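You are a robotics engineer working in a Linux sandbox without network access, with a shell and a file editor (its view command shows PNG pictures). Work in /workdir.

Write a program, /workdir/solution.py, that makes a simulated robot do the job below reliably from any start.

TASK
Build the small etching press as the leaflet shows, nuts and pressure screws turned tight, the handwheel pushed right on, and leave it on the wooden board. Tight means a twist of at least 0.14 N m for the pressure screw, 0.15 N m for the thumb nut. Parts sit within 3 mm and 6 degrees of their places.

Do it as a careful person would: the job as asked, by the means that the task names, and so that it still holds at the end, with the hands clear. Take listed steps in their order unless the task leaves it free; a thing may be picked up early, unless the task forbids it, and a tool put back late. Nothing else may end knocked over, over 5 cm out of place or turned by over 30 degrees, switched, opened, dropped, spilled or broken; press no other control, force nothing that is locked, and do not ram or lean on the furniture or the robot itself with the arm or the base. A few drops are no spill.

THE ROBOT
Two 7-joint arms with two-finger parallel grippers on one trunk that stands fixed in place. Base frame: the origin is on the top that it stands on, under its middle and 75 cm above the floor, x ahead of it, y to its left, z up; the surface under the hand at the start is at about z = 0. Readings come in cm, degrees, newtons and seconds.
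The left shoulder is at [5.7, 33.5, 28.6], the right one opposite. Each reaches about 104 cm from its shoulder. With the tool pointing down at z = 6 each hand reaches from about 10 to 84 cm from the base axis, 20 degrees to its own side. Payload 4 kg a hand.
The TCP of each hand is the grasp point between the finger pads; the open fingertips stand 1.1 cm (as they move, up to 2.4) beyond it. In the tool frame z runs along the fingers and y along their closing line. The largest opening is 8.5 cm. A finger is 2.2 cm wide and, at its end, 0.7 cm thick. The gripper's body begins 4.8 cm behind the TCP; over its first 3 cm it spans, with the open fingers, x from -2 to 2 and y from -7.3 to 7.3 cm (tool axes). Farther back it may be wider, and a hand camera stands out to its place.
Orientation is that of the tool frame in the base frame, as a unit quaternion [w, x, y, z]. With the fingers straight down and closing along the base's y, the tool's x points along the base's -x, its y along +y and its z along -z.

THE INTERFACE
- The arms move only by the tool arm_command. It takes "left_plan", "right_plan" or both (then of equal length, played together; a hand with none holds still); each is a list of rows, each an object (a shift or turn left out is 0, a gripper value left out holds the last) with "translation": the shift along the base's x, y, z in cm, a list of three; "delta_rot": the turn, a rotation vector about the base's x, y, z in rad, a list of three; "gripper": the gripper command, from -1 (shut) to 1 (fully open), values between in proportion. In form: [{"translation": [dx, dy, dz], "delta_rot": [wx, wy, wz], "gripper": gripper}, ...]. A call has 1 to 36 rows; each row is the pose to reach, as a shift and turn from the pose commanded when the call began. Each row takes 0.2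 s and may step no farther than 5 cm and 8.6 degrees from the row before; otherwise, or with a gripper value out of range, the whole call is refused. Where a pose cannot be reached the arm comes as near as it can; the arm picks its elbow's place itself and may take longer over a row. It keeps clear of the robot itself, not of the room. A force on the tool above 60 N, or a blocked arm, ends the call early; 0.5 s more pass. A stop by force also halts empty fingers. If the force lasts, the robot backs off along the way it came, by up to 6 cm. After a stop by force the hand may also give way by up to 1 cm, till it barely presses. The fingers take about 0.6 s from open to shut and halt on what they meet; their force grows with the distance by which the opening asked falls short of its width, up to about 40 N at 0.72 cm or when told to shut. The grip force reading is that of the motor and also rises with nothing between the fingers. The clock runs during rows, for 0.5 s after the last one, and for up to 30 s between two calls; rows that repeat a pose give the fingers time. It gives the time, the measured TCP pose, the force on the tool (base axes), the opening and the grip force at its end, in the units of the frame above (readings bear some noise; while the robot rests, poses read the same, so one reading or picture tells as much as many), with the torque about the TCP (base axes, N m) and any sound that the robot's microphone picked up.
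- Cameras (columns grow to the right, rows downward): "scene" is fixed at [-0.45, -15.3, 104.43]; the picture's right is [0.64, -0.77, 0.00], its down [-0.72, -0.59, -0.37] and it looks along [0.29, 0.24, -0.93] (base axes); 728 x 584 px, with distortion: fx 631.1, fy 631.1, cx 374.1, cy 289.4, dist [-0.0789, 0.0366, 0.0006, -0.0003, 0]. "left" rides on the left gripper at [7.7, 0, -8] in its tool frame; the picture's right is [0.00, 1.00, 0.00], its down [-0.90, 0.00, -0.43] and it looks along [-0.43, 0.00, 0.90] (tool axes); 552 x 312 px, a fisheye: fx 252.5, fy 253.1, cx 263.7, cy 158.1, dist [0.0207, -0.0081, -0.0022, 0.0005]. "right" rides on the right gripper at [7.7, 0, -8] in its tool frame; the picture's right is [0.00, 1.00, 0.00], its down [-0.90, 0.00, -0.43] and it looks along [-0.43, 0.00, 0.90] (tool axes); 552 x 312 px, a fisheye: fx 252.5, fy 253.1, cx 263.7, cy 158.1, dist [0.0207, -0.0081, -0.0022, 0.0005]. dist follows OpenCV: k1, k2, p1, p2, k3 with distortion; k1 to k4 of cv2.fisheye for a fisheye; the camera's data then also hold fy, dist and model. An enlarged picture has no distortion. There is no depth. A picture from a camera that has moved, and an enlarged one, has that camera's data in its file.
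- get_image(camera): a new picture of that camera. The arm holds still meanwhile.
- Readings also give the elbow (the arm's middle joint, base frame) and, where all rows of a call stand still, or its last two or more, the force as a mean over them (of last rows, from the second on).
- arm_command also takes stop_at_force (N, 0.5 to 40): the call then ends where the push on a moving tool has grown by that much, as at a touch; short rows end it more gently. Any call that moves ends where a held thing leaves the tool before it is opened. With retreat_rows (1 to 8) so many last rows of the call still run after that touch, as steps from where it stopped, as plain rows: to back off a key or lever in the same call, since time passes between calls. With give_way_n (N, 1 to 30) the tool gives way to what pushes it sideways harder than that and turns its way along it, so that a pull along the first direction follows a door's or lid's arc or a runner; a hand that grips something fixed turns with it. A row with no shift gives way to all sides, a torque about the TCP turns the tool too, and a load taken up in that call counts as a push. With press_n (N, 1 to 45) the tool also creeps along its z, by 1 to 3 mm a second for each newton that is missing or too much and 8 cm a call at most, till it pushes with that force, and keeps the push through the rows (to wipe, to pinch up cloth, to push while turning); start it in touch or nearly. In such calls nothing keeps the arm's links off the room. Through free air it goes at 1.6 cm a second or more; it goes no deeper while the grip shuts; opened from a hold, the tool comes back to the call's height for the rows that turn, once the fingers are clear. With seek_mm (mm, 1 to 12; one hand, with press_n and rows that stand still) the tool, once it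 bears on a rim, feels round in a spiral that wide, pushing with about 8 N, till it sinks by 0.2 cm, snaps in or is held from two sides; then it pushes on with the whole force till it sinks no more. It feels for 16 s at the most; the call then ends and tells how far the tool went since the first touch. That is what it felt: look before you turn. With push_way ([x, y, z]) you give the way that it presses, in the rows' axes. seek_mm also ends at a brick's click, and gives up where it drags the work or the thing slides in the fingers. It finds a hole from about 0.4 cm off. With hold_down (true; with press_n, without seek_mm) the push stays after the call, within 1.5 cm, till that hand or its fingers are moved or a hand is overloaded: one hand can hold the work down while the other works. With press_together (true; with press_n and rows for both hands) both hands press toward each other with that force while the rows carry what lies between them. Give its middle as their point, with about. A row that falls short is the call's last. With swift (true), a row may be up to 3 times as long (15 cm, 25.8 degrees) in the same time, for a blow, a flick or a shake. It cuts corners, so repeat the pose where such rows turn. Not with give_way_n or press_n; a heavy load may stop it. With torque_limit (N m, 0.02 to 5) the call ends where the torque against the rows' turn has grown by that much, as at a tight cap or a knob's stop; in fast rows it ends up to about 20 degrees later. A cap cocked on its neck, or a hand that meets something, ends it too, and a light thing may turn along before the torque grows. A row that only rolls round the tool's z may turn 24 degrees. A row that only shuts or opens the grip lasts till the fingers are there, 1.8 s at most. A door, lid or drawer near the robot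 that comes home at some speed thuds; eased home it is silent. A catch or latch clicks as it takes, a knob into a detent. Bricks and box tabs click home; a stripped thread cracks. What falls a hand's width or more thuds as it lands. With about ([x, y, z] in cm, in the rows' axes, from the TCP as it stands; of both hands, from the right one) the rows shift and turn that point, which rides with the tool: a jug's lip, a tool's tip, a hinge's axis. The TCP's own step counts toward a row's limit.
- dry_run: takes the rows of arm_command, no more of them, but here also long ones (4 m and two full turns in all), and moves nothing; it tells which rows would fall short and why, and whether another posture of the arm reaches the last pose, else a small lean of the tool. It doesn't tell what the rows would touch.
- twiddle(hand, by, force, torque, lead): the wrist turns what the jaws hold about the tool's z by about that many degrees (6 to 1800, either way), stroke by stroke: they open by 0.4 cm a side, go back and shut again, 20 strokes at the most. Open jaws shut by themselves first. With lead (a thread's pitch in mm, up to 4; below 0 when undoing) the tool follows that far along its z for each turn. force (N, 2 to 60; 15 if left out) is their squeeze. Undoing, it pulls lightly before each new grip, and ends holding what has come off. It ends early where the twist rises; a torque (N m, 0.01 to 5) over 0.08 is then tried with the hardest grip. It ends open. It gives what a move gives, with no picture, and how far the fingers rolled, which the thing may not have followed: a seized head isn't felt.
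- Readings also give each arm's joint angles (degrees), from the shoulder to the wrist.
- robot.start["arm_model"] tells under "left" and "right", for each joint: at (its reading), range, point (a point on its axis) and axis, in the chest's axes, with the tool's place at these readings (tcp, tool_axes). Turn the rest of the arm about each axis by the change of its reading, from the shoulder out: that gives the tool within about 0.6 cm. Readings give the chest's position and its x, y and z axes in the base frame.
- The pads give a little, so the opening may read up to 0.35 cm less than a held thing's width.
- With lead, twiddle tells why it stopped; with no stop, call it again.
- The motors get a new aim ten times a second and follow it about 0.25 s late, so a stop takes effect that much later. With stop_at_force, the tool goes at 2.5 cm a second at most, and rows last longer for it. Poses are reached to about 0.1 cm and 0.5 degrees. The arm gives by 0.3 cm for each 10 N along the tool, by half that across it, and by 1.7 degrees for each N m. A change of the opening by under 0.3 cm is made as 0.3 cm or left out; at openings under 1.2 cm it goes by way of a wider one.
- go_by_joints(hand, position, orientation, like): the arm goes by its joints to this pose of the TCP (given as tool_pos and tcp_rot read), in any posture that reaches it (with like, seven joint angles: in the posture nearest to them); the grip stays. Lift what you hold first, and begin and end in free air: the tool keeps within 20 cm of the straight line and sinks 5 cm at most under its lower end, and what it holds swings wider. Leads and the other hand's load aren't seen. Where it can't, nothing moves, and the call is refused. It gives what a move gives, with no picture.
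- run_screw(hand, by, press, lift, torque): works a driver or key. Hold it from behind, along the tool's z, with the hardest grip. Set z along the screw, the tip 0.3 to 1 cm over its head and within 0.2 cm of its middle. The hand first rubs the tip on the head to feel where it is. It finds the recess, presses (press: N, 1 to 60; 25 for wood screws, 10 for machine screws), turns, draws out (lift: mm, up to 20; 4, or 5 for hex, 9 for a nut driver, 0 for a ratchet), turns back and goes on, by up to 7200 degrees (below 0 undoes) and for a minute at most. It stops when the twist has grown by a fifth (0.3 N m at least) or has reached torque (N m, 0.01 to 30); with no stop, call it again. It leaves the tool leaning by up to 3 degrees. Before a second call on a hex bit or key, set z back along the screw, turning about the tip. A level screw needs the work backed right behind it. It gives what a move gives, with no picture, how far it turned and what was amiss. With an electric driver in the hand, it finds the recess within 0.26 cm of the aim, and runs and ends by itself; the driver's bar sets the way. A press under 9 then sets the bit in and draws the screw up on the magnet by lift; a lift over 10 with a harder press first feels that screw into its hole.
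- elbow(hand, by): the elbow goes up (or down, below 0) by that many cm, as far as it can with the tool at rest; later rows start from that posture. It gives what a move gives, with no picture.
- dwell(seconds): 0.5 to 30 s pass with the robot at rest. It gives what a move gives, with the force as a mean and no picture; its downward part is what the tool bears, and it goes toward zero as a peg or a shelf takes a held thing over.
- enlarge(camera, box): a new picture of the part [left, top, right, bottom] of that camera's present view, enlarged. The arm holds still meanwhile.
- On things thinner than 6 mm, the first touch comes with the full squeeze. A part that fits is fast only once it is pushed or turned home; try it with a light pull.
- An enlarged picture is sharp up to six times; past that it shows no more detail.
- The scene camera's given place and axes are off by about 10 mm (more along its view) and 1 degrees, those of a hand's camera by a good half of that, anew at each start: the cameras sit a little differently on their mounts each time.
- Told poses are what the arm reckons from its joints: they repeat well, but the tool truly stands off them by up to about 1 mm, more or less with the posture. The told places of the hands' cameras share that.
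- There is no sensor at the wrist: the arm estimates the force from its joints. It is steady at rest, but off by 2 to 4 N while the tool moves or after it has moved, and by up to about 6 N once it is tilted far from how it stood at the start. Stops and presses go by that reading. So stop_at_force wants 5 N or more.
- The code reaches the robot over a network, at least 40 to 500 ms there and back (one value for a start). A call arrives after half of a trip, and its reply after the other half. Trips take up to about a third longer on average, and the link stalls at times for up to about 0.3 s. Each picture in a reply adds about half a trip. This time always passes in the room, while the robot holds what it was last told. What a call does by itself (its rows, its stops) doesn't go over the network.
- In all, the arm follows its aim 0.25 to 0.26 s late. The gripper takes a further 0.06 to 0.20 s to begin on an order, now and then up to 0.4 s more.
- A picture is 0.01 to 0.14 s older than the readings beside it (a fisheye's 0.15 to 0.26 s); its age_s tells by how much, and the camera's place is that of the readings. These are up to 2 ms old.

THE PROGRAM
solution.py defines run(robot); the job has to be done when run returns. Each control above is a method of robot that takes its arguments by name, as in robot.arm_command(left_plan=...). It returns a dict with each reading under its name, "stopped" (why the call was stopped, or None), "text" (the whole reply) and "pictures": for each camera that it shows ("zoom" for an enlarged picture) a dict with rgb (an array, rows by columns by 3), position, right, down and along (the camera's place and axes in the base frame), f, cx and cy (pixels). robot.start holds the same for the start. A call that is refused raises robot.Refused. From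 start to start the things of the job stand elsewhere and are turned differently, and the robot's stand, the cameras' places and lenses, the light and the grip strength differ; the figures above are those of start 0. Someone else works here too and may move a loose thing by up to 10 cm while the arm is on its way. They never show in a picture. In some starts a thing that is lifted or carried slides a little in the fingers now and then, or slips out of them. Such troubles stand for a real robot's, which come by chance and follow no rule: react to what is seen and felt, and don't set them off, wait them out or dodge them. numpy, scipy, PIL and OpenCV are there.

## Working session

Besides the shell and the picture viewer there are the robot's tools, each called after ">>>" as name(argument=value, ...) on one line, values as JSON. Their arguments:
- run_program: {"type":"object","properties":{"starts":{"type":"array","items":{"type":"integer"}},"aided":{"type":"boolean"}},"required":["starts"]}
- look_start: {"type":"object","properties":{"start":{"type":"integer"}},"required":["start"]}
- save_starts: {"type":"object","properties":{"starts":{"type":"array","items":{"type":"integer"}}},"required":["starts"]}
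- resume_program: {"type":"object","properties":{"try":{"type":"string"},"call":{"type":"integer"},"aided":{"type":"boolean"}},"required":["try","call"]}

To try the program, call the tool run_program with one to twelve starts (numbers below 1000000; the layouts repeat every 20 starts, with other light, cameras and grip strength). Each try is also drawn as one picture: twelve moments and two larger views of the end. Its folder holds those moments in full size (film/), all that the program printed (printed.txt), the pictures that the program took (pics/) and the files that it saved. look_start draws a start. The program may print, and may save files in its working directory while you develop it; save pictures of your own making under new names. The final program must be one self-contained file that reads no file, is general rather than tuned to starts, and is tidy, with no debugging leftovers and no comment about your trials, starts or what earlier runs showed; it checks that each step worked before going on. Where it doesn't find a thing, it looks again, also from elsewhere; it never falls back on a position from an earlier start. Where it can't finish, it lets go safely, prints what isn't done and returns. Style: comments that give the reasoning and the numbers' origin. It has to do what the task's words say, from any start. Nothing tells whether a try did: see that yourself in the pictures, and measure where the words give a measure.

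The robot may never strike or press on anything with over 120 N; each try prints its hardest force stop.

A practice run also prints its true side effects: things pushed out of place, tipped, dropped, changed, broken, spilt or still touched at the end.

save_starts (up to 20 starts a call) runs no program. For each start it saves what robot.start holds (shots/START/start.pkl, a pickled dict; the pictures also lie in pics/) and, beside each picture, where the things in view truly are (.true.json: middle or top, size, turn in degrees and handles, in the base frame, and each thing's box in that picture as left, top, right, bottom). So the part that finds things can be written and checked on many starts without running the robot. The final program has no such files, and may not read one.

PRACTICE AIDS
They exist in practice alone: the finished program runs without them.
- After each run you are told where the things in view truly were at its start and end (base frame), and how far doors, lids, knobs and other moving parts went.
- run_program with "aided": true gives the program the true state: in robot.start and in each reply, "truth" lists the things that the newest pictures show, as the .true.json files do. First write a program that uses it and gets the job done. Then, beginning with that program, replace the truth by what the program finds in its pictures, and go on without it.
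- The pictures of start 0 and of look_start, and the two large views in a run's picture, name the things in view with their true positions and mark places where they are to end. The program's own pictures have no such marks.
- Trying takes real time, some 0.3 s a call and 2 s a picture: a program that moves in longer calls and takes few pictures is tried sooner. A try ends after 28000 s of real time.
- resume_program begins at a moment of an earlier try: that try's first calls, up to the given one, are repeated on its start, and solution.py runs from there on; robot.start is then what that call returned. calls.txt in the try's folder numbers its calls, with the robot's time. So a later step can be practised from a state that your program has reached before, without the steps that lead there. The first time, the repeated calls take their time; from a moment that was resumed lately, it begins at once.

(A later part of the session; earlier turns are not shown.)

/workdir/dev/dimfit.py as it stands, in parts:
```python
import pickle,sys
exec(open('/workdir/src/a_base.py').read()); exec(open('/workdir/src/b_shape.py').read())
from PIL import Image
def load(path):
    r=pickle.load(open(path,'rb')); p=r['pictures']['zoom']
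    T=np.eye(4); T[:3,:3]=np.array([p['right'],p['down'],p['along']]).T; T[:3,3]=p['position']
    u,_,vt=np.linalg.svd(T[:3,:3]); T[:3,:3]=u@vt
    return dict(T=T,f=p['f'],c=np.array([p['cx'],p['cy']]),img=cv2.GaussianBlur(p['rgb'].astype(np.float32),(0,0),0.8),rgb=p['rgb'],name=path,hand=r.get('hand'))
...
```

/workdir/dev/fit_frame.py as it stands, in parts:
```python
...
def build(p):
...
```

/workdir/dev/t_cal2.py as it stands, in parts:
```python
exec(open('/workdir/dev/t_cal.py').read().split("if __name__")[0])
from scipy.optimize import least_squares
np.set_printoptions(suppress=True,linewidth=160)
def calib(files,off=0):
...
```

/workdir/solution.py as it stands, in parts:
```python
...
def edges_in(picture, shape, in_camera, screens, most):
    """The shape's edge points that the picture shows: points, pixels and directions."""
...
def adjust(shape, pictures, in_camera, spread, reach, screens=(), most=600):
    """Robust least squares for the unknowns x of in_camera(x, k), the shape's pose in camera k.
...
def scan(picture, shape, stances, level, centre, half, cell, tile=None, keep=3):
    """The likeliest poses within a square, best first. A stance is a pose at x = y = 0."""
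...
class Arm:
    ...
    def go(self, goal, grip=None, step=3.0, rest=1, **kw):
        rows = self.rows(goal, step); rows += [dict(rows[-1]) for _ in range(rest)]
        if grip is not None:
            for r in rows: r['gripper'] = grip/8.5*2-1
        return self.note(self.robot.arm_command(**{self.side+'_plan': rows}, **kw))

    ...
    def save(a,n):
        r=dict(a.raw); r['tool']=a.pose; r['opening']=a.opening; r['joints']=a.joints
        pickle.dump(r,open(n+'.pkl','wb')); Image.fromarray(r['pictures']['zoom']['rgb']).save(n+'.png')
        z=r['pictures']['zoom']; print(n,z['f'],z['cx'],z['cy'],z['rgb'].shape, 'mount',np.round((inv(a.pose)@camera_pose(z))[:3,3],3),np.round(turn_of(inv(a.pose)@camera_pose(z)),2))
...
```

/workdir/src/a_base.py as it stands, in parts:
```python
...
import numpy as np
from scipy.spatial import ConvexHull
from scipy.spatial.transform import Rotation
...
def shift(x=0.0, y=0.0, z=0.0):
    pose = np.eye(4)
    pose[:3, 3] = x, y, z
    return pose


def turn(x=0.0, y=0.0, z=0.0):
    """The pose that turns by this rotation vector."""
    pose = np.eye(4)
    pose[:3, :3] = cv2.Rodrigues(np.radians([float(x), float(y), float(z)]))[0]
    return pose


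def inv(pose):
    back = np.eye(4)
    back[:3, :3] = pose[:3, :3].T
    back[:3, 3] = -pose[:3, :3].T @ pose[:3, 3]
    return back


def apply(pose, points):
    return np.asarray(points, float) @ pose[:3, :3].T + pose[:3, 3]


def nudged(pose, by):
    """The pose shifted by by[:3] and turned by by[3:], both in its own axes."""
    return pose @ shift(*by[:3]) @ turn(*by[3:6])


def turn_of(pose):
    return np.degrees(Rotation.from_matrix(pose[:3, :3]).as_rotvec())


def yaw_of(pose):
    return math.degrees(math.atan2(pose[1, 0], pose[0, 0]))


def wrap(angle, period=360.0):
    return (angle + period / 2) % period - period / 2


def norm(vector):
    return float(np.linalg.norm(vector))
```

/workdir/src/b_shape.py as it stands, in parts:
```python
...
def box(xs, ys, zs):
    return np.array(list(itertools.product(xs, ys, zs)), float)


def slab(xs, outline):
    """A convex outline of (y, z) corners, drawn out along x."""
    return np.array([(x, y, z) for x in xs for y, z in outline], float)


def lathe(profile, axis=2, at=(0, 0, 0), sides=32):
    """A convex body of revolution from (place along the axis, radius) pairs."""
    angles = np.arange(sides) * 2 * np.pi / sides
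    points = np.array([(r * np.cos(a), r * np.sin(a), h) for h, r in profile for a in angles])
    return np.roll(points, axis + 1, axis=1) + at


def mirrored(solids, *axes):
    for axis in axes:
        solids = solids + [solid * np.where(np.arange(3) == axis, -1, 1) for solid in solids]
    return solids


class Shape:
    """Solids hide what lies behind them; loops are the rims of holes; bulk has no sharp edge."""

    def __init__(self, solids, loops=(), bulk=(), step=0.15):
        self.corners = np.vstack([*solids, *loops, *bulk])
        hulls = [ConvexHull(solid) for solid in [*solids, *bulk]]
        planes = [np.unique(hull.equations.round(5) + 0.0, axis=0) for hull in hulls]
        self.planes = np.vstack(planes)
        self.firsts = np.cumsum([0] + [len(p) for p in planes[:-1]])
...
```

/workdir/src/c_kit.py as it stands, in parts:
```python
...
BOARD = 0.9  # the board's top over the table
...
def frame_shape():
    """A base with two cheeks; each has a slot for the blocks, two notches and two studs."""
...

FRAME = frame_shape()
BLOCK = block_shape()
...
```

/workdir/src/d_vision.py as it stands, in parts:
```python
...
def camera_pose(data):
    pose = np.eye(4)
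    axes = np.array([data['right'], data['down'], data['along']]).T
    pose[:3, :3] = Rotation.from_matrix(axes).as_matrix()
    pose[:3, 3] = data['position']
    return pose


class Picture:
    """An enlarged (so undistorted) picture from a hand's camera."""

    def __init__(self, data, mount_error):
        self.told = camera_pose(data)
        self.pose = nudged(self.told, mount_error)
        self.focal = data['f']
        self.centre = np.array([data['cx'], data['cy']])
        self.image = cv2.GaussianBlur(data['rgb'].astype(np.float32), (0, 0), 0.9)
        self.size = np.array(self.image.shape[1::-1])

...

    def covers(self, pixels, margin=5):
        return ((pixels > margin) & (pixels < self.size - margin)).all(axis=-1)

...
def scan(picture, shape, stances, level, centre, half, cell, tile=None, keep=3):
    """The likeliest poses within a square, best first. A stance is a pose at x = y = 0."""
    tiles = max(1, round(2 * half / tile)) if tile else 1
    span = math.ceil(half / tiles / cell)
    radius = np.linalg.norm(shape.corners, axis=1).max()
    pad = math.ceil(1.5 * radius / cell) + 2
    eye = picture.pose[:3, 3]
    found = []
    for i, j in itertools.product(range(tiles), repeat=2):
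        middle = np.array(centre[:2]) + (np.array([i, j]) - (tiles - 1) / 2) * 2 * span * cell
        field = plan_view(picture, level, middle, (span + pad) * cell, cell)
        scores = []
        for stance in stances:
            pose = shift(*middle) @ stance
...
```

View /tmp/a.png

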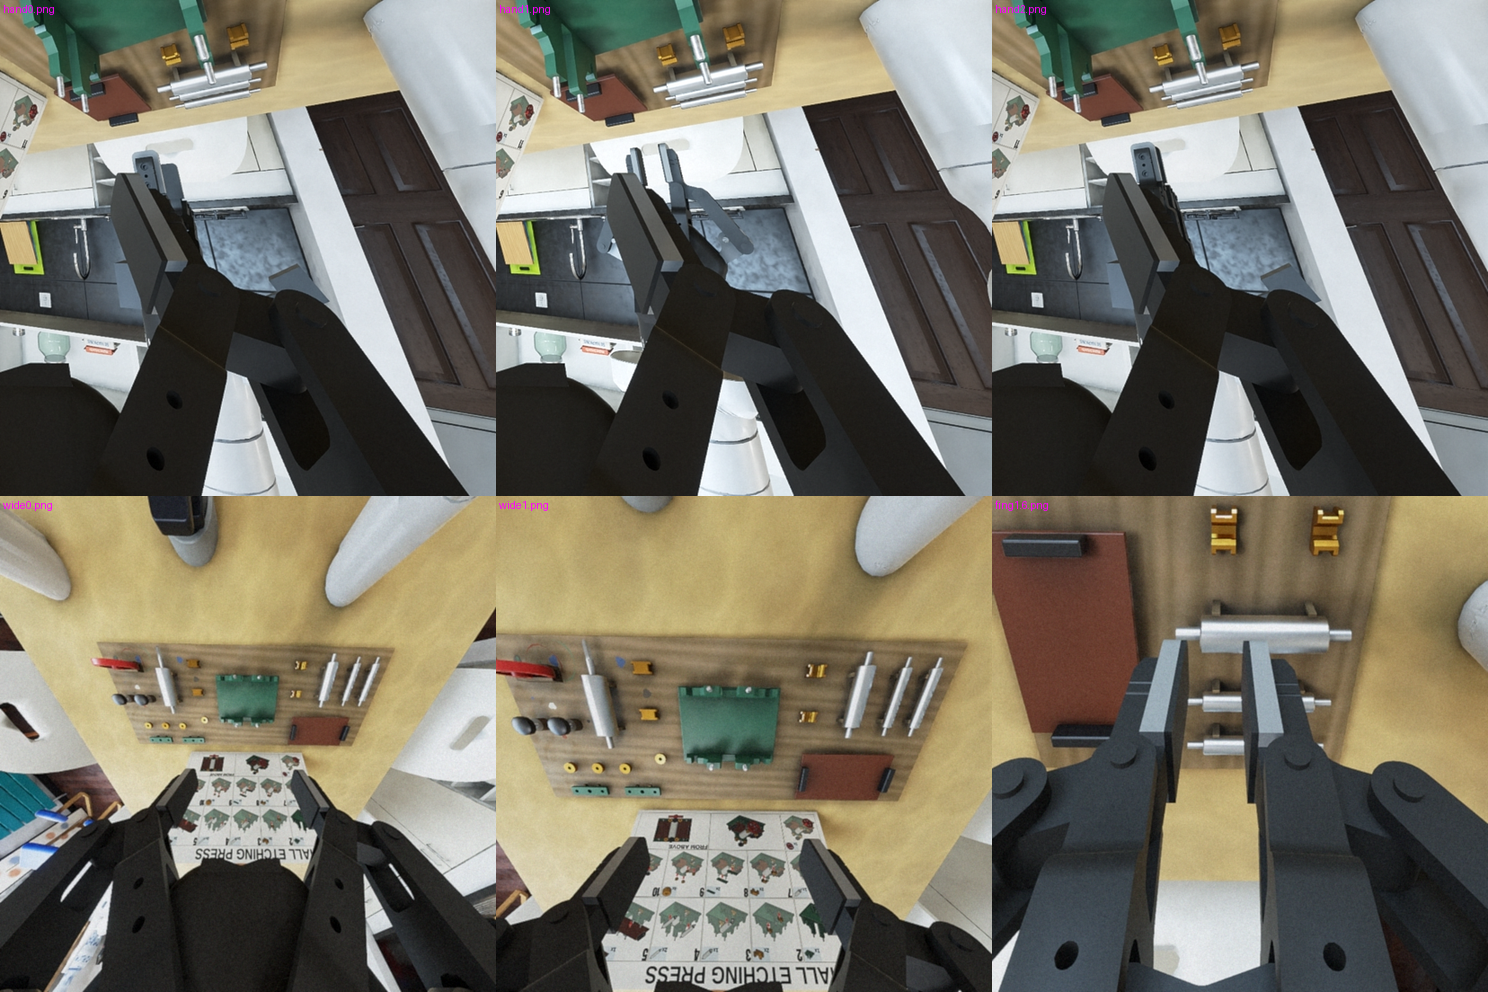

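```bash
cd /workdir && python3 - <<'EOF'
s=open('src/b_shape.py').read()
a=s.index('class Shape:')
head=s[:a]
body='''class Bulk:
    """A union of convex solids, each given by its corners."""

    def __init__(self, solids):
        self.hulls = [ConvexHull(solid) for solid in solids]
        self.corners = np.vstack(solids)
        planes = [np.unique(hull.equations.round(5) + 0.0, axis=0) for hull in self.hulls]
        self.planes = np.vstack(planes)
        self.firsts = np.cumsum([0] + [len(p) for p in planes[:-1]])

    def distance(self, points):
        """How far the points lie outside (never too much; below 0 inside)."""
        heights = points @ self.planes[:, :3].T + self.planes[:, 3]
        return np.maximum.reduceat(heights, self.firsts, axis=1).min(axis=1)

    def hides(self, points, eye):
        """Which points lie behind the bulk as seen from the eye; its outer 0.012 don't count."""
        here = (points @ self.planes[:, :3].T + self.planes[:, 3] + 0.012).astype(np.float32)
        there = (self.planes[:, :3] @ eye + self.planes[:, 3] + 0.012).astype(np.float32)
        cross = here / np.where(abs(here - there) < 1e-6, np.float32(1e-6), here - there)
        enter = np.maximum.reduceat(np.where(here > 0, np.where(there > 0, 2, cross), 0),
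                                    self.firsts, axis=1)
        leave = np.minimum.reduceat(np.where(there > 0, cross, 1), self.firsts, axis=1)
        return (enter < leave).any(axis=1)


class Shape(Bulk):
    """A bulk with points along its edges. Loops are the rims of holes; blunt solids show no edge."""

    def __init__(self, solids, loops=(), blunt=(), step=0.15):
        super().__init__([*solids, *blunt])
        edges = [(a, b, np.zeros((2, 3))) for loop in loops for a, b in zip(loop, np.roll(loop, 1, 0))]
        for hull in self.hulls[:len(solids)]:
            for face, others in enumerate(hull.neighbors):
                for k, other in enumerate(others):
                    normals = hull.equations[[face, other], :3]
                    if other > face and normals[0] @ normals[1] < 0.9999:
                        edges.append((*hull.points[np.delete(hull.simplices[face], k)], normals))
        dots = [(a + (b - a) * (k + 0.5) / count, (b - a) / norm(b - a), normals)
                for a, b, normals in edges for count in [max(1, round(norm(b - a) / step))]
                for k in range(count)]
        self.points, self.ways, self.faces = (np.array(column) for column in zip(*dots))
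        # Facets that meet at under 35 degrees stand for a round face: only its outline shows.
        self.round = (self.faces[:, 0] * self.faces[:, 1]).sum(1) > math.cos(math.radians(35))
        self.real = self._on_crease()
        self.radius = np.linalg.norm(self.corners, axis=1).max()

    def _on_crease(self):
        """False on seams: there half or all of a small ring round the edge is inside the shape."""
        first = np.cross(self.ways, [0.31, 0.53, 0.79])
        first /= np.linalg.norm(first, axis=1, keepdims=True)
        second = np.cross(self.ways, first)
        inside = sum(self.distance(self.points + 0.01 * (np.cos(a) * first + np.sin(a) * second))
                     < 1e-4 for a in np.arange(24) * np.pi / 12)
        is_loop = ~self.faces.any(axis=(1, 2))
        return is_loop | np.where(self.round, inside < 14, (abs(inside - 12) > 1) & (inside < 23))

    def seen_from(self, eye, most=None):
        """The numbers of the edge points that show, thinned out to about so many."""
        facing = np.einsum('nij,nj->ni', self.faces, eye - self.points)
        shown = np.flatnonzero(self.real & (~self.round | (facing[:, 0] * facing[:, 1] < 0)))
        if most and len(shown) > 2 * most:
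            shown = shown[np.linspace(0, len(shown) - 1, 2 * most).astype(int)]
        return shown[~self.hides(self.points[shown], eye)]


'''
open('dev/b_shape_old.py','w').write(s)
open('src/b_shape.py','w').write(head+body)
s=open('src/c_kit.py').read().replace('bulk=','blunt=')
open('src/c_kit.py','w').write(s+'\n\n')
s=open('src/d_vision.py').read()
s=s.replace('''    def __init__(self, data, mount_error):
        self.told = camera_pose(data)
        self.pose = nudged(self.told, mount_error)
''','''    def __init__(self, data, pose):
        self.pose = pose
''').replace('''    radius = np.linalg.norm(shape.corners, axis=1).max()
    pad = math.ceil(1.5 * radius / cell) + 2''','''    pad = math.ceil(1.5 * shape.radius / cell) + 2''')
s=s.replace('''    def covers(self''','''    def on_level(self, pixels, level):
        """Where the rays through these pixels meet a level."""
        rays = np.insert((np.asarray(pixels, float) - self.centre) / self.focal, 2, 1, axis=-1)
        rays = rays @ self.pose[:3, :3].T
        return self.pose[:3, 3] + rays * (level - self.pose[2, 3]) / rays[..., 2:]

    def covers(self''')
open('src/d_vision.py','w').write(s)
EOF
sed -i "s#/workdir/src/b_shape.py#/workdir/dev/b_shape_old.py#" dev/dimfit.py
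cat > src/e_arm.py <<'EOF'
# ----------------------------------------------------------------------------------------------
# An arm: its kinematics, its gripper's bulk, its moves and its camera
# ----------------------------------------------------------------------------------------------

DOWN = turn(y=180)  # fingers down, closing along y, with the camera on the side of -x
WIDEST = 8.5


def tool_pose(x, y, z, yaw=0.0):
    return shift(x, y, z) @ turn(z=yaw) @ DOWN


def tip_depth(opening):
    """The fingertips beyond the TCP: they swing on 5.75 cm links, and stand at 1.1 when open."""
    return 1.1 + math.sqrt(5.75 ** 2 - (opening / 2 - 0.55) ** 2) - 4.4


def finger_solids(opening):
    half, tip = opening / 2, tip_depth(opening)
    pad = box((-1.1, 1.1), (half, half + .7), (tip - 3.75, tip))
    backing = slab((-.7, .7), [(half + .7, tip - .1), (half + 1.4, tip - .8),
                               (half + 1.4, tip - 3.75), (half + .7, tip - 3.75)])
    links = slab((-1.95, 1.95), [(half + .1, tip - 3.9), (half + 1.5, tip - 3.75), (half + 3.1, tip - 5),
                                 (half + 3.1, tip - 6.5), (3.5, -9), (.7, -7)])
    return mirrored([pad, backing, links], 1)


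# The gripper's body, the wrist, the camera and the sensor head on the wrist.
HAND_SOLIDS = [box((-2, 2), (-3.7, 3.7), (-7.8, -4.8)),
               lathe([(-7.8, 3.8), (-13, 3.8), (-14, 4.7), (-33, 4.7)], sides=12),
               box((3, 9.4), (-1.8, 1.8), (-10, -6.4)),
               box((3, 7.6), (-4.5, 4.5), (-19, -15))]


class Arm:
    def __init__(self, robot, side):
        self.robot, self.side = robot, side
        self.note(robot.start)
        self.lens = robot.start['pictures'][side]
        self.mount = inv(self.pose) @ camera_pose(self.lens)
        model = robot.start['arm_model'][side]
        chest = pose_from(robot.start['chest position'], robot.start['chest axes'])
        self.pivots = apply(chest, model['point'])
        self.axes = np.array(model['axis']) @ chest[:3, :3].T
        self.home = chest @ pose_from(model['tcp'], model['tool_axes'])
        self.home_joints, self.limits = np.array(model['at']), np.array(model['range'])
        self.shoulder = self.pivots[1]

    def note(self, reply):
        def read(name):
            return np.array(reply[f'{self.side}_{name}'], float)

        self.pose = shift(*read('tool_pos'))
        self.pose[:3, :3] = Rotation.from_quat(np.roll(read('tcp_rot'), -1)).as_matrix()
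        self.joints, self.force = read('joint angles'), read('force')
        self.opening = float(read('opening'))
        self.reply = reply
        return reply

    # Kinematics

    def forward(self, joints):
        """The tool's pose, and how it shifts (cm) and turns (rad) per rad of each joint."""
        moved, pivots, axes = np.eye(4), [], []
        for pivot, axis, angle in zip(self.pivots, self.axes, joints - self.home_joints):
            pivots.append(apply(moved, pivot))
            axes.append(moved[:3, :3] @ axis)
            moved = moved @ shift(*pivot) @ turn(*axis * angle) @ shift(*-pivot)
        pose = moved @ self.home
        return pose, np.hstack([np.cross(axes, pose[:3, 3] - np.array(pivots)), axes]).T

    def solve(self, pose):
        """The joints for a pose with the elbow straight up (joint 3 at 0), or None."""
        wrist = apply(pose, (0, 0, -31)) - self.shoulder
        # An upper arm of 42 and a forearm of 31.4 cm, folded by 141 to 16 degrees, span this.
        span = norm(wrist)
        if not 26.5 < span < 72.7:
            return None
        bend = 180 - math.degrees(math.acos((42 ** 2 + 31.4 ** 2 - span ** 2) / (2 * 42 * 31.4)))
        lift = math.degrees(math.acos(wrist[2] / span) - math.asin(31.4 * math.sin(math.radians(bend)) / span))
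        heading = math.degrees(math.atan2(wrist[1], wrist[0]))
        joints = np.array([heading * np.sign(self.axes[0, 2]), lift, 0, bend, 0, 180 - lift - bend, 0])
        joints[6] = turn_of(inv(self.forward(joints)[0]) @ pose)[2] * np.sign(self.axes[6] @ self.home[:3, 2])
        for _ in range(25):
            reached, slopes = self.forward(joints)
            miss = np.r_[pose[:3, 3] - reached[:3, 3], np.radians(turn_of(pose @ inv(reached)))]
            if norm(miss[:3]) < 0.02 and norm(miss[3:]) < 0.001:
                joints = wrap(joints)
                inside = (joints > self.limits[:, 0] + 4) & (joints < self.limits[:, 1] - 4)
                return joints if inside.all() else None
            slopes[:, 2] = 0
            step = np.degrees(np.linalg.lstsq(slopes, miss, rcond=None)[0])
            joints = joints + step / max(1, abs(step).max() / 20)
        return None

    # Moves

    def rows_to(self, goal, step, spin=0.0):
        """Rows along the straight line; spin says which way round the vertical the tool goes."""
        way = goal[:3, 3] - self.pose[:3, 3]
        rest = turn_of(turn(z=-spin) @ goal @ inv(self.pose))
        count = max(1, math.ceil(norm(way) / step), math.ceil((abs(spin) + norm(rest)) / 8))
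        return [{'translation': list(way * part),
                 'delta_rot': list(np.radians(turn_of(turn(z=spin * part) @ turn(*rest * part))))}
                for part in np.arange(1, count + 1) / count]

    def play(self, rows, opening=None, **options):
        if opening is not None:
            rows = [{**row, 'gripper': min(1.0, 2 * opening / WIDEST - 1)} for row in rows]
        return self.note(self.robot.arm_command(**{f'{self.side}_plan': rows}, **options))

    def move(self, goal, opening=None, step=3.0, spin=0.0, **options):
        """Gives why the move was stopped, or None."""
        rows = self.rows_to(goal, step, spin)
        while len(rows) > 35:
            stopped = self.play(rows[:35], opening, **options)['stopped']
            if stopped:
                return stopped
            spin *= 1 - 35 / len(rows)
            rows = self.rows_to(goal, step, spin)
        return self.play(rows + rows[-1:], opening, **options)['stopped']

    def settle(self, goal, within=0.03, tries=4, **options):
        """The joints stick by about 0.05 cm, so the last bit is asked for again."""
        for _ in range(tries):
            stopped = self.move(goal, **options)
            if stopped or norm((self.pose - goal)[:2, 3]) < within and abs(self.pose - goal)[2, 3] < 0.1:
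                return stopped
        return None

    def grip(self, opening):
        self.play([{}] * 3, opening)
        return self.opening

    def go_by_joints(self, pose, joints):
        quaternion = np.roll(Rotation.from_matrix(pose[:3, :3]).as_quat(), 1)
        self.note(self.robot.go_by_joints(hand=self.side, position=list(pose[:3, 3]),
                                          orientation=list(quaternion), like=list(joints)))

    # The camera

    def look(self, points):
        """An enlarged picture that takes in these points. The fisheye is nearly equidistant."""
        rays = apply(inv(self.pose @ self.mount), points)
        off = np.hypot(rays[:, :1], rays[:, 1:2]) + 1e-9
        pixels = self.lens['f'] * np.arctan2(off, rays[:, 2:]) * rays[:, :2] / off
        pixels += self.lens['cx'], self.lens['cy']
        size = np.array(self.lens['rgb'].shape[1::-1])
        corners = np.clip(pixels.min(0), 0, size - 30), np.clip(pixels.max(0), 30, size)
        reply = self.robot.enlarge(camera=self.side, box=[int(v) for v in np.ravel(corners)])
        picture = Picture(reply['pictures']['zoom'], self.pose @ self.mount)
        picture.tool, picture.fingers = self.pose, Bulk(finger_solids(self.opening))
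        return picture


EOF
python3 - <<'EOF'
s=open('/workdir/src/a_base.py').read()
s=s.replace('''def inv(pose):''','''def pose_from(position, axes):
    """The pose with these x, y and z axes; they are told rounded, so they are squared up."""
    pose = shift(*position)
    pose[:3, :3] = Rotation.from_matrix(np.transpose(axes)).as_matrix()
    return pose


def inv(pose):''')
open('/workdir/src/a_base.py','w').write(s)
s=open('/workdir/src/d_vision.py').read()
a=s.index('    pose = np.eye(4)\n    axes'); b=s.index('class Picture')
s=s[:a]+"    return pose_from(data['position'], [data['right'], data['down'], data['along']])\n\n\n"+s[b:]
open('/workdir/src/d_vision.py','w').write(s)
EOF
cat > dev/env.py <<'EOF'
import pickle,time,glob,sys,os,json
for _f in sorted(glob.glob('/workdir/src/[a-y]_*.py')): exec(compile(open(_f).read(),_f,'exec'))
np.set_printoptions(suppress=True,linewidth=170,precision=3)
class FakeRobot:
    class Refused(Exception): pass
    def __init__(s,n): s.start=pickle.load(open(f'/workdir/shots/{n}/start.pkl','rb'))
EOF
cat > /tmp/t.py <<'EOF'
exec(open('/workdir/dev/env.py').read())
r=FakeRobot(0); L,R=Arm(r,'left'),Arm(r,'right')
print(R.solve(tool_pose(32,-10,25,-100)), '[38.9   9.1  -2.6 107.8   0.4  63.   38.2]')
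for a,j,p in((L,[-5.4,16.1,-56.1,108.8,15.,62.8,123.3],[31.95,11.06,23.98]),(L,[26.3,11.1,-9.2,109.4,1.7,59.4,-96.3],[34.84,13.1,23.07]),(R,[-40.,32.4,-93.,145.,111.7,22.8,88.8],[33.22,-7.15,20.54])):
    print(a.forward(np.array(j))[0][:3,3]-p)
t=time.time()
for a in(L,R):
  for p in[tool_pose(32,11,8,y) for y in(0,90,180,270)]+[tool_pose(26.8,-33.7,7,90),shift(18.8,-30.9,5)@turn(y=25)@DOWN,shift(18.8,-30.9,5)@turn(y=25)@turn(z=180)@DOWN,shift(21.8,45,3)@turn(x=-20)@turn(z=180)@DOWN]:
    print(a.side,p[:3,3],a.solve(p))
print(time.time()-t)
EOF
python3 /tmp/t.py
```

```text
[ 41.293   9.126   0.    107.694  -0.006  63.182  38.717] [38.9   9.1  -2.6 107.8   0.4  63.   38.2]
[-0.004 -0.014  0.041]
[ 0.043 -0.028  0.016]
[-0.033 -0.011  0.011]
left [32. 11.  8.] [ 39.984  26.238   0.    124.324   0.012  29.436 139.996]
left [32. 11.  8.] [ 39.964  26.237   0.    124.326   0.012  29.435  50.017]
left [32. 11.  8.] [ 39.966  26.227   0.    124.347   0.012  29.423 -39.985]
left [32. 11.  8.] [  39.986   26.228    0.     124.346    0.012   29.424 -130.005]
left [ 26.8 -33.7   7. ] [72.538 68.167  0.    33.375  0.002 78.454 17.452]
left [ 18.8 -30.9   5. ] [ 67.821  69.138   0.     40.449 -23.333  81.159 118.001]
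left [ 18.8 -30.9   5. ] [ 67.818  69.104   0.     40.526 -23.335  81.121 -61.979]
left [21.8 45.   3. ] [-55.333  34.432  -0.    138.685 -26.402  25.94   81.03 ]
right [32. 11.  8.] [ 59.277  41.479   0.     90.832  -0.006  47.691 120.733]
right [32. 11.  8.] [  59.275   41.479    0.      90.833   -0.006   47.69  -149.264]
right [32. 11.  8.] [ 59.274  41.481   0.     90.828  -0.006  47.693 -59.263]
right [32. 11.  8.] [59.276 41.482  0.    90.827 -0.006 47.694 30.734]
right [ 26.8 -33.7   7. ] None
right [ 18.8 -30.9   5. ] None
right [ 18.8 -30.9   5. ] None
right [21.8 45.   3. ] None
0.016320466995239258
```

```bash
cd /workdir && python3 - <<'EOF'
s=open('src/e_arm.py').read()
s=s.replace('''        # An upper arm of 42 and a forearm of 31.4 cm, folded by 141 to 16 degrees, span this.
        span = norm(wrist)
        if not 26.5 < span < 72.7:''','''        # An upper arm of 42 and a forearm of 31.4 cm, folded by 143 to 16 degrees, span this.
        span = norm(wrist)
        if not 25.4 < span < 72.7:''')
s=s.replace('''                inside = (joints > self.limits[:, 0] + 4) & (joints < self.limits[:, 1] - 4)
                return joints if inside.all() else None''','''                spare = np.minimum(joints - self.limits[:, 0], self.limits[:, 1] - joints)
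                return joints if spare.min() > 1.5 and spare[6] > 8 else None''')
open('src/e_arm.py','w').write(s)
s=open('src/a_base.py').read()
s=s.replace("from scipy.spatial import ConvexHull","from scipy.optimize import least_squares\nfrom scipy.spatial import ConvexHull")
open('src/a_base.py','w').write(s)
s=open('src/c_kit.py').read()
s=s.replace("FRAME = frame_shape()","PLANK = Shape([box((-15, 15), (-41, 41), (-BOARD, 0))], step=0.6)\nFRAME = frame_shape()")
open('src/c_kit.py','w').write(s)
EOF
cat > dev/build.sh <<'EOF'
#!/bin/bash
# usage: dev/build.sh [extra dev file ...]; with no argument the final program
cd /workdir
if [ $# -eq 0 ]; then cat src/[a-z]_*.py > solution.py; else cat src/[a-y]_*.py "$@" > solution.py; fi
python3 -m py_compile solution.py && wc -l solution.py
EOF
chmod +x dev/build.sh
cat > src/f_bench.py <<'EOF'
# ----------------------------------------------------------------------------------------------
# The bench: where the frame, the board and the loose parts are, and how the hands get about
# ----------------------------------------------------------------------------------------------

TRAVEL = 21.0  # the TCP's height on the way: the press stands 13.2 high, the wheel hangs 5 below


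class GiveUp(Exception):
    """The job can't go on."""


def fit(shape, picture, pose, spread, reach, screens=()):
    """The pose that suits the picture best, and the share of the edges that match then."""
    screens = [(picture.fingers, picture.tool), *screens]
    to_camera = inv(picture.pose)
    reach = reach * picture.focal / norm(apply(to_camera, pose[:3, 3]))
    by, match, _ = adjust(shape, [picture], lambda x, k: to_camera @ nudged(pose, x), spread,
                          min(reach, 30), screens)
    return nudged(pose, by), match


def green_patches(picture):
    """The middles of the largest green patches, in pixels."""
    red, green, blue = np.moveaxis(picture.image + 8, 2, 0)
    mask = cv2.morphologyEx(np.uint8((green > 1.15 * red) & (green > 0.9 * blue)), cv2.MORPH_OPEN,
                            np.ones((5, 5)))
    _, _, stats, middles = cv2.connectedComponentsWithStats(mask)
    return middles[1:][np.argsort(-stats[1:, cv2.CC_STAT_AREA])[:3]]


class Bench:
    def __init__(self, robot):
        self.robot = robot
        self.arms = [Arm(robot, 'left'), Arm(robot, 'right')]
        self.frame = self.board = None

    def other(self, arm):
        return self.arms[arm is self.arms[0]]

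    @staticmethod
    def upright(arm, x, y, z, wrist=0.0):
        """The pose there with the fingers down and the last joint at about this angle."""
        heading = math.degrees(math.atan2(y - arm.shoulder[1], x - arm.shoulder[0]))
        return tool_pose(x, y, z, heading + 180 + wrist)

    def parking(self, arm):
        """High, and swung out to its own side, where the other arm never comes."""
        x, y = arm.shoulder[:2] + (14, 29 * np.sign(arm.shoulder[1]))
        return self.upright(arm, x, y, 32)

    def swing(self, arm, goal, opening=None):
        """To a pose in free air, in a straight line, winding the last joint the way it can go."""
        joints = arm.solve(goal)
        if joints is None:
            raise GiveUp('a pose is out of reach')
        spin = ((joints - arm.joints) * arm.axes[:, 2])[::2].sum()
        stopped = arm.move(goal, opening, 4.0, spin + wrap(turn_of(goal @ inv(arm.pose))[2] - spin))
        if not stopped and abs(arm.joints - joints).max() > 20:
            arm.go_by_joints(goal, joints)
        return stopped

    def wake(self):
        for arm in self.arms:
            arm.move(shift(z=max(0, 32 - arm.pose[2, 3])) @ arm.pose, WIDEST)
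            arm.go_by_joints(self.parking(arm), arm.solve(self.parking(arm)))

    def frame_in(self, picture, near, half, yaws):
        """The frame as one picture shows it. A raw camera may be off by 1 cm and 1 degree."""
        stances = [shift(z=BOARD + z) @ turn(z=yaw) for yaw in yaws for z in (-1, 0, 1)]
        guesses = scan(picture, FRAME, stances, 5.5, near, half, 0.15, keep=2)
        return max((fit(FRAME, picture, guess, [1, 1, 1, 2, 2, 2], 0.7) for _, guess in guesses),
                   key=lambda found: found[1])

    def find_frame(self, arm):
        """A first, rough place of the frame: the big green thing."""
        side = np.sign(arm.shoulder[1])
        for x, y in ((32, 5), (32, -20), (34, 20)):
            self.swing(arm, tool_pose(x, y * side, 32))
            wide = arm.look(box((x - 18, x + 18), (y * side - 40, y * side + 40), (0, 5)))
            for pixel in green_patches(wide):
                near = wide.on_level(pixel, 4)
                picture = arm.look(box((-12, 12), (-12, 12), (-3, 6)) + near)
                pose, match = self.frame_in(picture, near, 3.5, range(-90, 90, 5))
                if match > 0.55:
                    self.frame = shift(*pose[:2, 3], BOARD) @ turn(z=yaw_of(pose))
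                    return
        raise GiveUp('the frame is not to be seen')

    def calibrate(self, arm):
        """The camera's true seat on the hand is the one with which the frame, seen from all
        round, always stands level at one place on the board."""
        views = []
        for wrist, dx, dy, z in ((130, 0, 0, 24), (65, 2, 2, 20), (0, -2, 0, 23), (-65, 0, -2, 20),
                                 (-130, 2, 1, 23)):
            self.swing(arm, self.upright(arm, *self.frame[:2, 3] + (dx, dy), z, wrist))
            picture = arm.look(apply(self.frame, box((-7.5, 7.5), (-10, 10), (0, 10))))
            yaws = yaw_of(self.frame) + np.arange(-6, 7, 3)
            pose, match = self.frame_in(picture, self.frame[:2, 3], 3, yaws)
            log('cal', picture, FRAME, pose, match)
            if match > 0.6:
                views.append((arm.pose @ arm.mount, inv(picture.pose) @ pose))
        if len(views) < 4:
            return False

        def misfit(x):
            # A single view gives the frame's middle to about 0.03 cm and its turn to 0.12 degrees.
            back = inv(shift(x[6], x[7], BOARD + 5) @ turn(z=x[8]))
            errors = [back @ nudged(camera, x) @ seen @ shift(z=5) for camera, seen in views]
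            return np.concatenate([np.r_[e[:3, 3] / 0.03, turn_of(e) / 0.12] for e in errors])

        best = least_squares(misfit, np.r_[np.zeros(6), self.frame[:2, 3], yaw_of(self.frame)],
                             loss='soft_l1', f_scale=2)
        log('calib', arm.side, best.x, np.sqrt(np.mean(best.fun ** 2)))
        arm.mount = nudged(arm.mount, best.x)
        self.frame = shift(*best.x[6:8], BOARD) @ turn(z=best.x[8])
        return np.sqrt(np.mean(best.fun ** 2)) < 3


EOF
cat > dev/log.py <<'EOF'

# ---- development only ----
import pickle, time as _time
from PIL import Image
np.set_printoptions(suppress=True, linewidth=170, precision=3)
_N = [0]
def overlay(picture, items):
    im = np.clip(picture.rgb, 0, 255).astype(np.uint8).copy()
    for shape, pose in items:
        _, px, _ = edges_in(picture, shape, inv(picture.pose) @ pose, [(picture.fingers, picture.tool)], 500)
        for u in px:
            cv2.circle(im, (int(u[0] * 16), int(u[1] * 16)), 10, (255, 0, 255), -1, cv2.LINE_AA, 4)
    return im
def pstr(p):
    return f'{np.round(p[:3,3],3)} {np.round(turn_of(p),2)}'
def log(tag, *what):
    out, items, pic = [], [], None
    what = list(what)
    while what:
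        w = what.pop(0)
        if isinstance(w, Picture): pic = w
        elif isinstance(w, Shape): items.append((w, what[0]))
        elif isinstance(w, np.ndarray) and w.shape == (4, 4): out.append(pstr(w))
        elif isinstance(w, float): out.append(f'{w:.3f}')
        else: out.append(str(w))
    if pic is not None:
        _N[0] += 1
        name = f'v{_N[0]:03d}_{tag.replace(" ", "_")}'
        Image.fromarray(overlay(pic, items)).save(name + '.jpg', quality=88)
        pickle.dump(dict(data=dict(rgb=pic.rgb, f=pic.focal, cx=pic.centre[0], cy=pic.centre[1]), pose=pic.pose, tool=pic.tool,
                         opening=pic.opening, poses=[p for _, p in items]), open(name + '.pkl', 'wb'))
        out.append('-> ' + name)
    print(f'[{_CALLS[0]}|{_CALLS[1]:.0f}s]', tag, *out, flush=True)
_CALLS = [0, 0.0]
_look = Arm.look
def _look2(self, *a, **k):
    p = _look(self, *a, **k); p.opening = self.opening; return p
Arm.look = _look2
_pinit = Picture.__init__
def _pinit2(self, data, pose):
    _pinit(self, data, pose); self.rgb = data['rgb']
Picture.__init__ = _pinit2
class Spy:
    def __init__(s, r): s._r = r; s.start = r.start; s.Refused = r.Refused
    def __getattr__(s, n):
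        f = getattr(s._r, n)
        def g(**k):
            _CALLS[0] += 1
            try: r = f(**k)
            except s.Refused as e:
                print('REFUSED', n, e); raise
            _CALLS[1] = r.get('time_s', _CALLS[1]) if isinstance(r, dict) else _CALLS[1]
            t = r.get('text', '')
            extra = [l for l in t.splitlines() if l.strip() and not l.startswith(('time_s', 'left_', 'right_', 'chest'))]
            if n not in ('enlarge', 'get_image') and extra: print(f'   <{_CALLS[0]} {n}>', ' | '.join(extra)[:600])
            return r
        return g
def st(arm, tag=''):
    r = arm.reply
    log(tag, arm.side, np.round(arm.pose[:3, 3], 2), np.round(turn_of(arm.pose @ inv(DOWN)), 2), 'F', arm.force, 'M', r[arm.side + '_moment'], 'w', arm.opening, r[arm.side + '_grasp_force'])
EOF
cat >> dev/env.py <<'EOF'
exec(compile(open('/workdir/dev/log.py').read(),'log.py','exec'))
def load(p):
    d=pickle.load(open(p,'rb')); pic=Picture(d['data'],d['pose']); pic.tool=d['tool']; pic.opening=d['opening']; pic.fingers=Bulk(finger_solids(d['opening'])); pic.poses=d['poses']; return pic
def sheet(ims,out='/tmp/a.png',cols=3):
    h=max(i.shape[0] for i in ims);w=max(i.shape[1] for i in ims)
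    W=np.zeros((h*((len(ims)+cols-1)//cols),w*cols,3),np.uint8)
    for k,i in enumerate(ims): W[(k//cols)*h:(k//cols)*h+i.shape[0],(k%cols)*w:(k%cols)*w+i.shape[1]]=i
    Image.fromarray(W).save(out)
EOF
cat > dev/x_survey.py <<'EOF'
def run(robot):
    robot=Spy(robot); b=Bench(robot); b.wake()
    for a in b.arms: log('park',a.joints)
    L,R=b.arms
    b.find_frame(L); log('frame',b.frame)
    for a in b.arms:
        log('ok',b.calibrate(a))
        s=np.sign(a.shoulder[1])
        for dy,z,wr in((0,32,0),(14,22,60),(14,22,-60),(30,22,60),(30,22,-60)):
            c=apply(b.frame,(1,dy*s,0))
            b.swing(a,b.upright(a,c[0],c[1],z,wr) if dy else tool_pose(c[0]+3,c[1],z))
            p=a.look(apply(b.frame,box((-14,16),(dy*s-13,dy*s+13) if dy else (-42,42),(0,2)))); log('sv',p,a.joints)
        b.swing(a,b.parking(a))
EOF
dev/build.sh dev/log.py dev/x_survey.py
```

```text
728 solution.py
```

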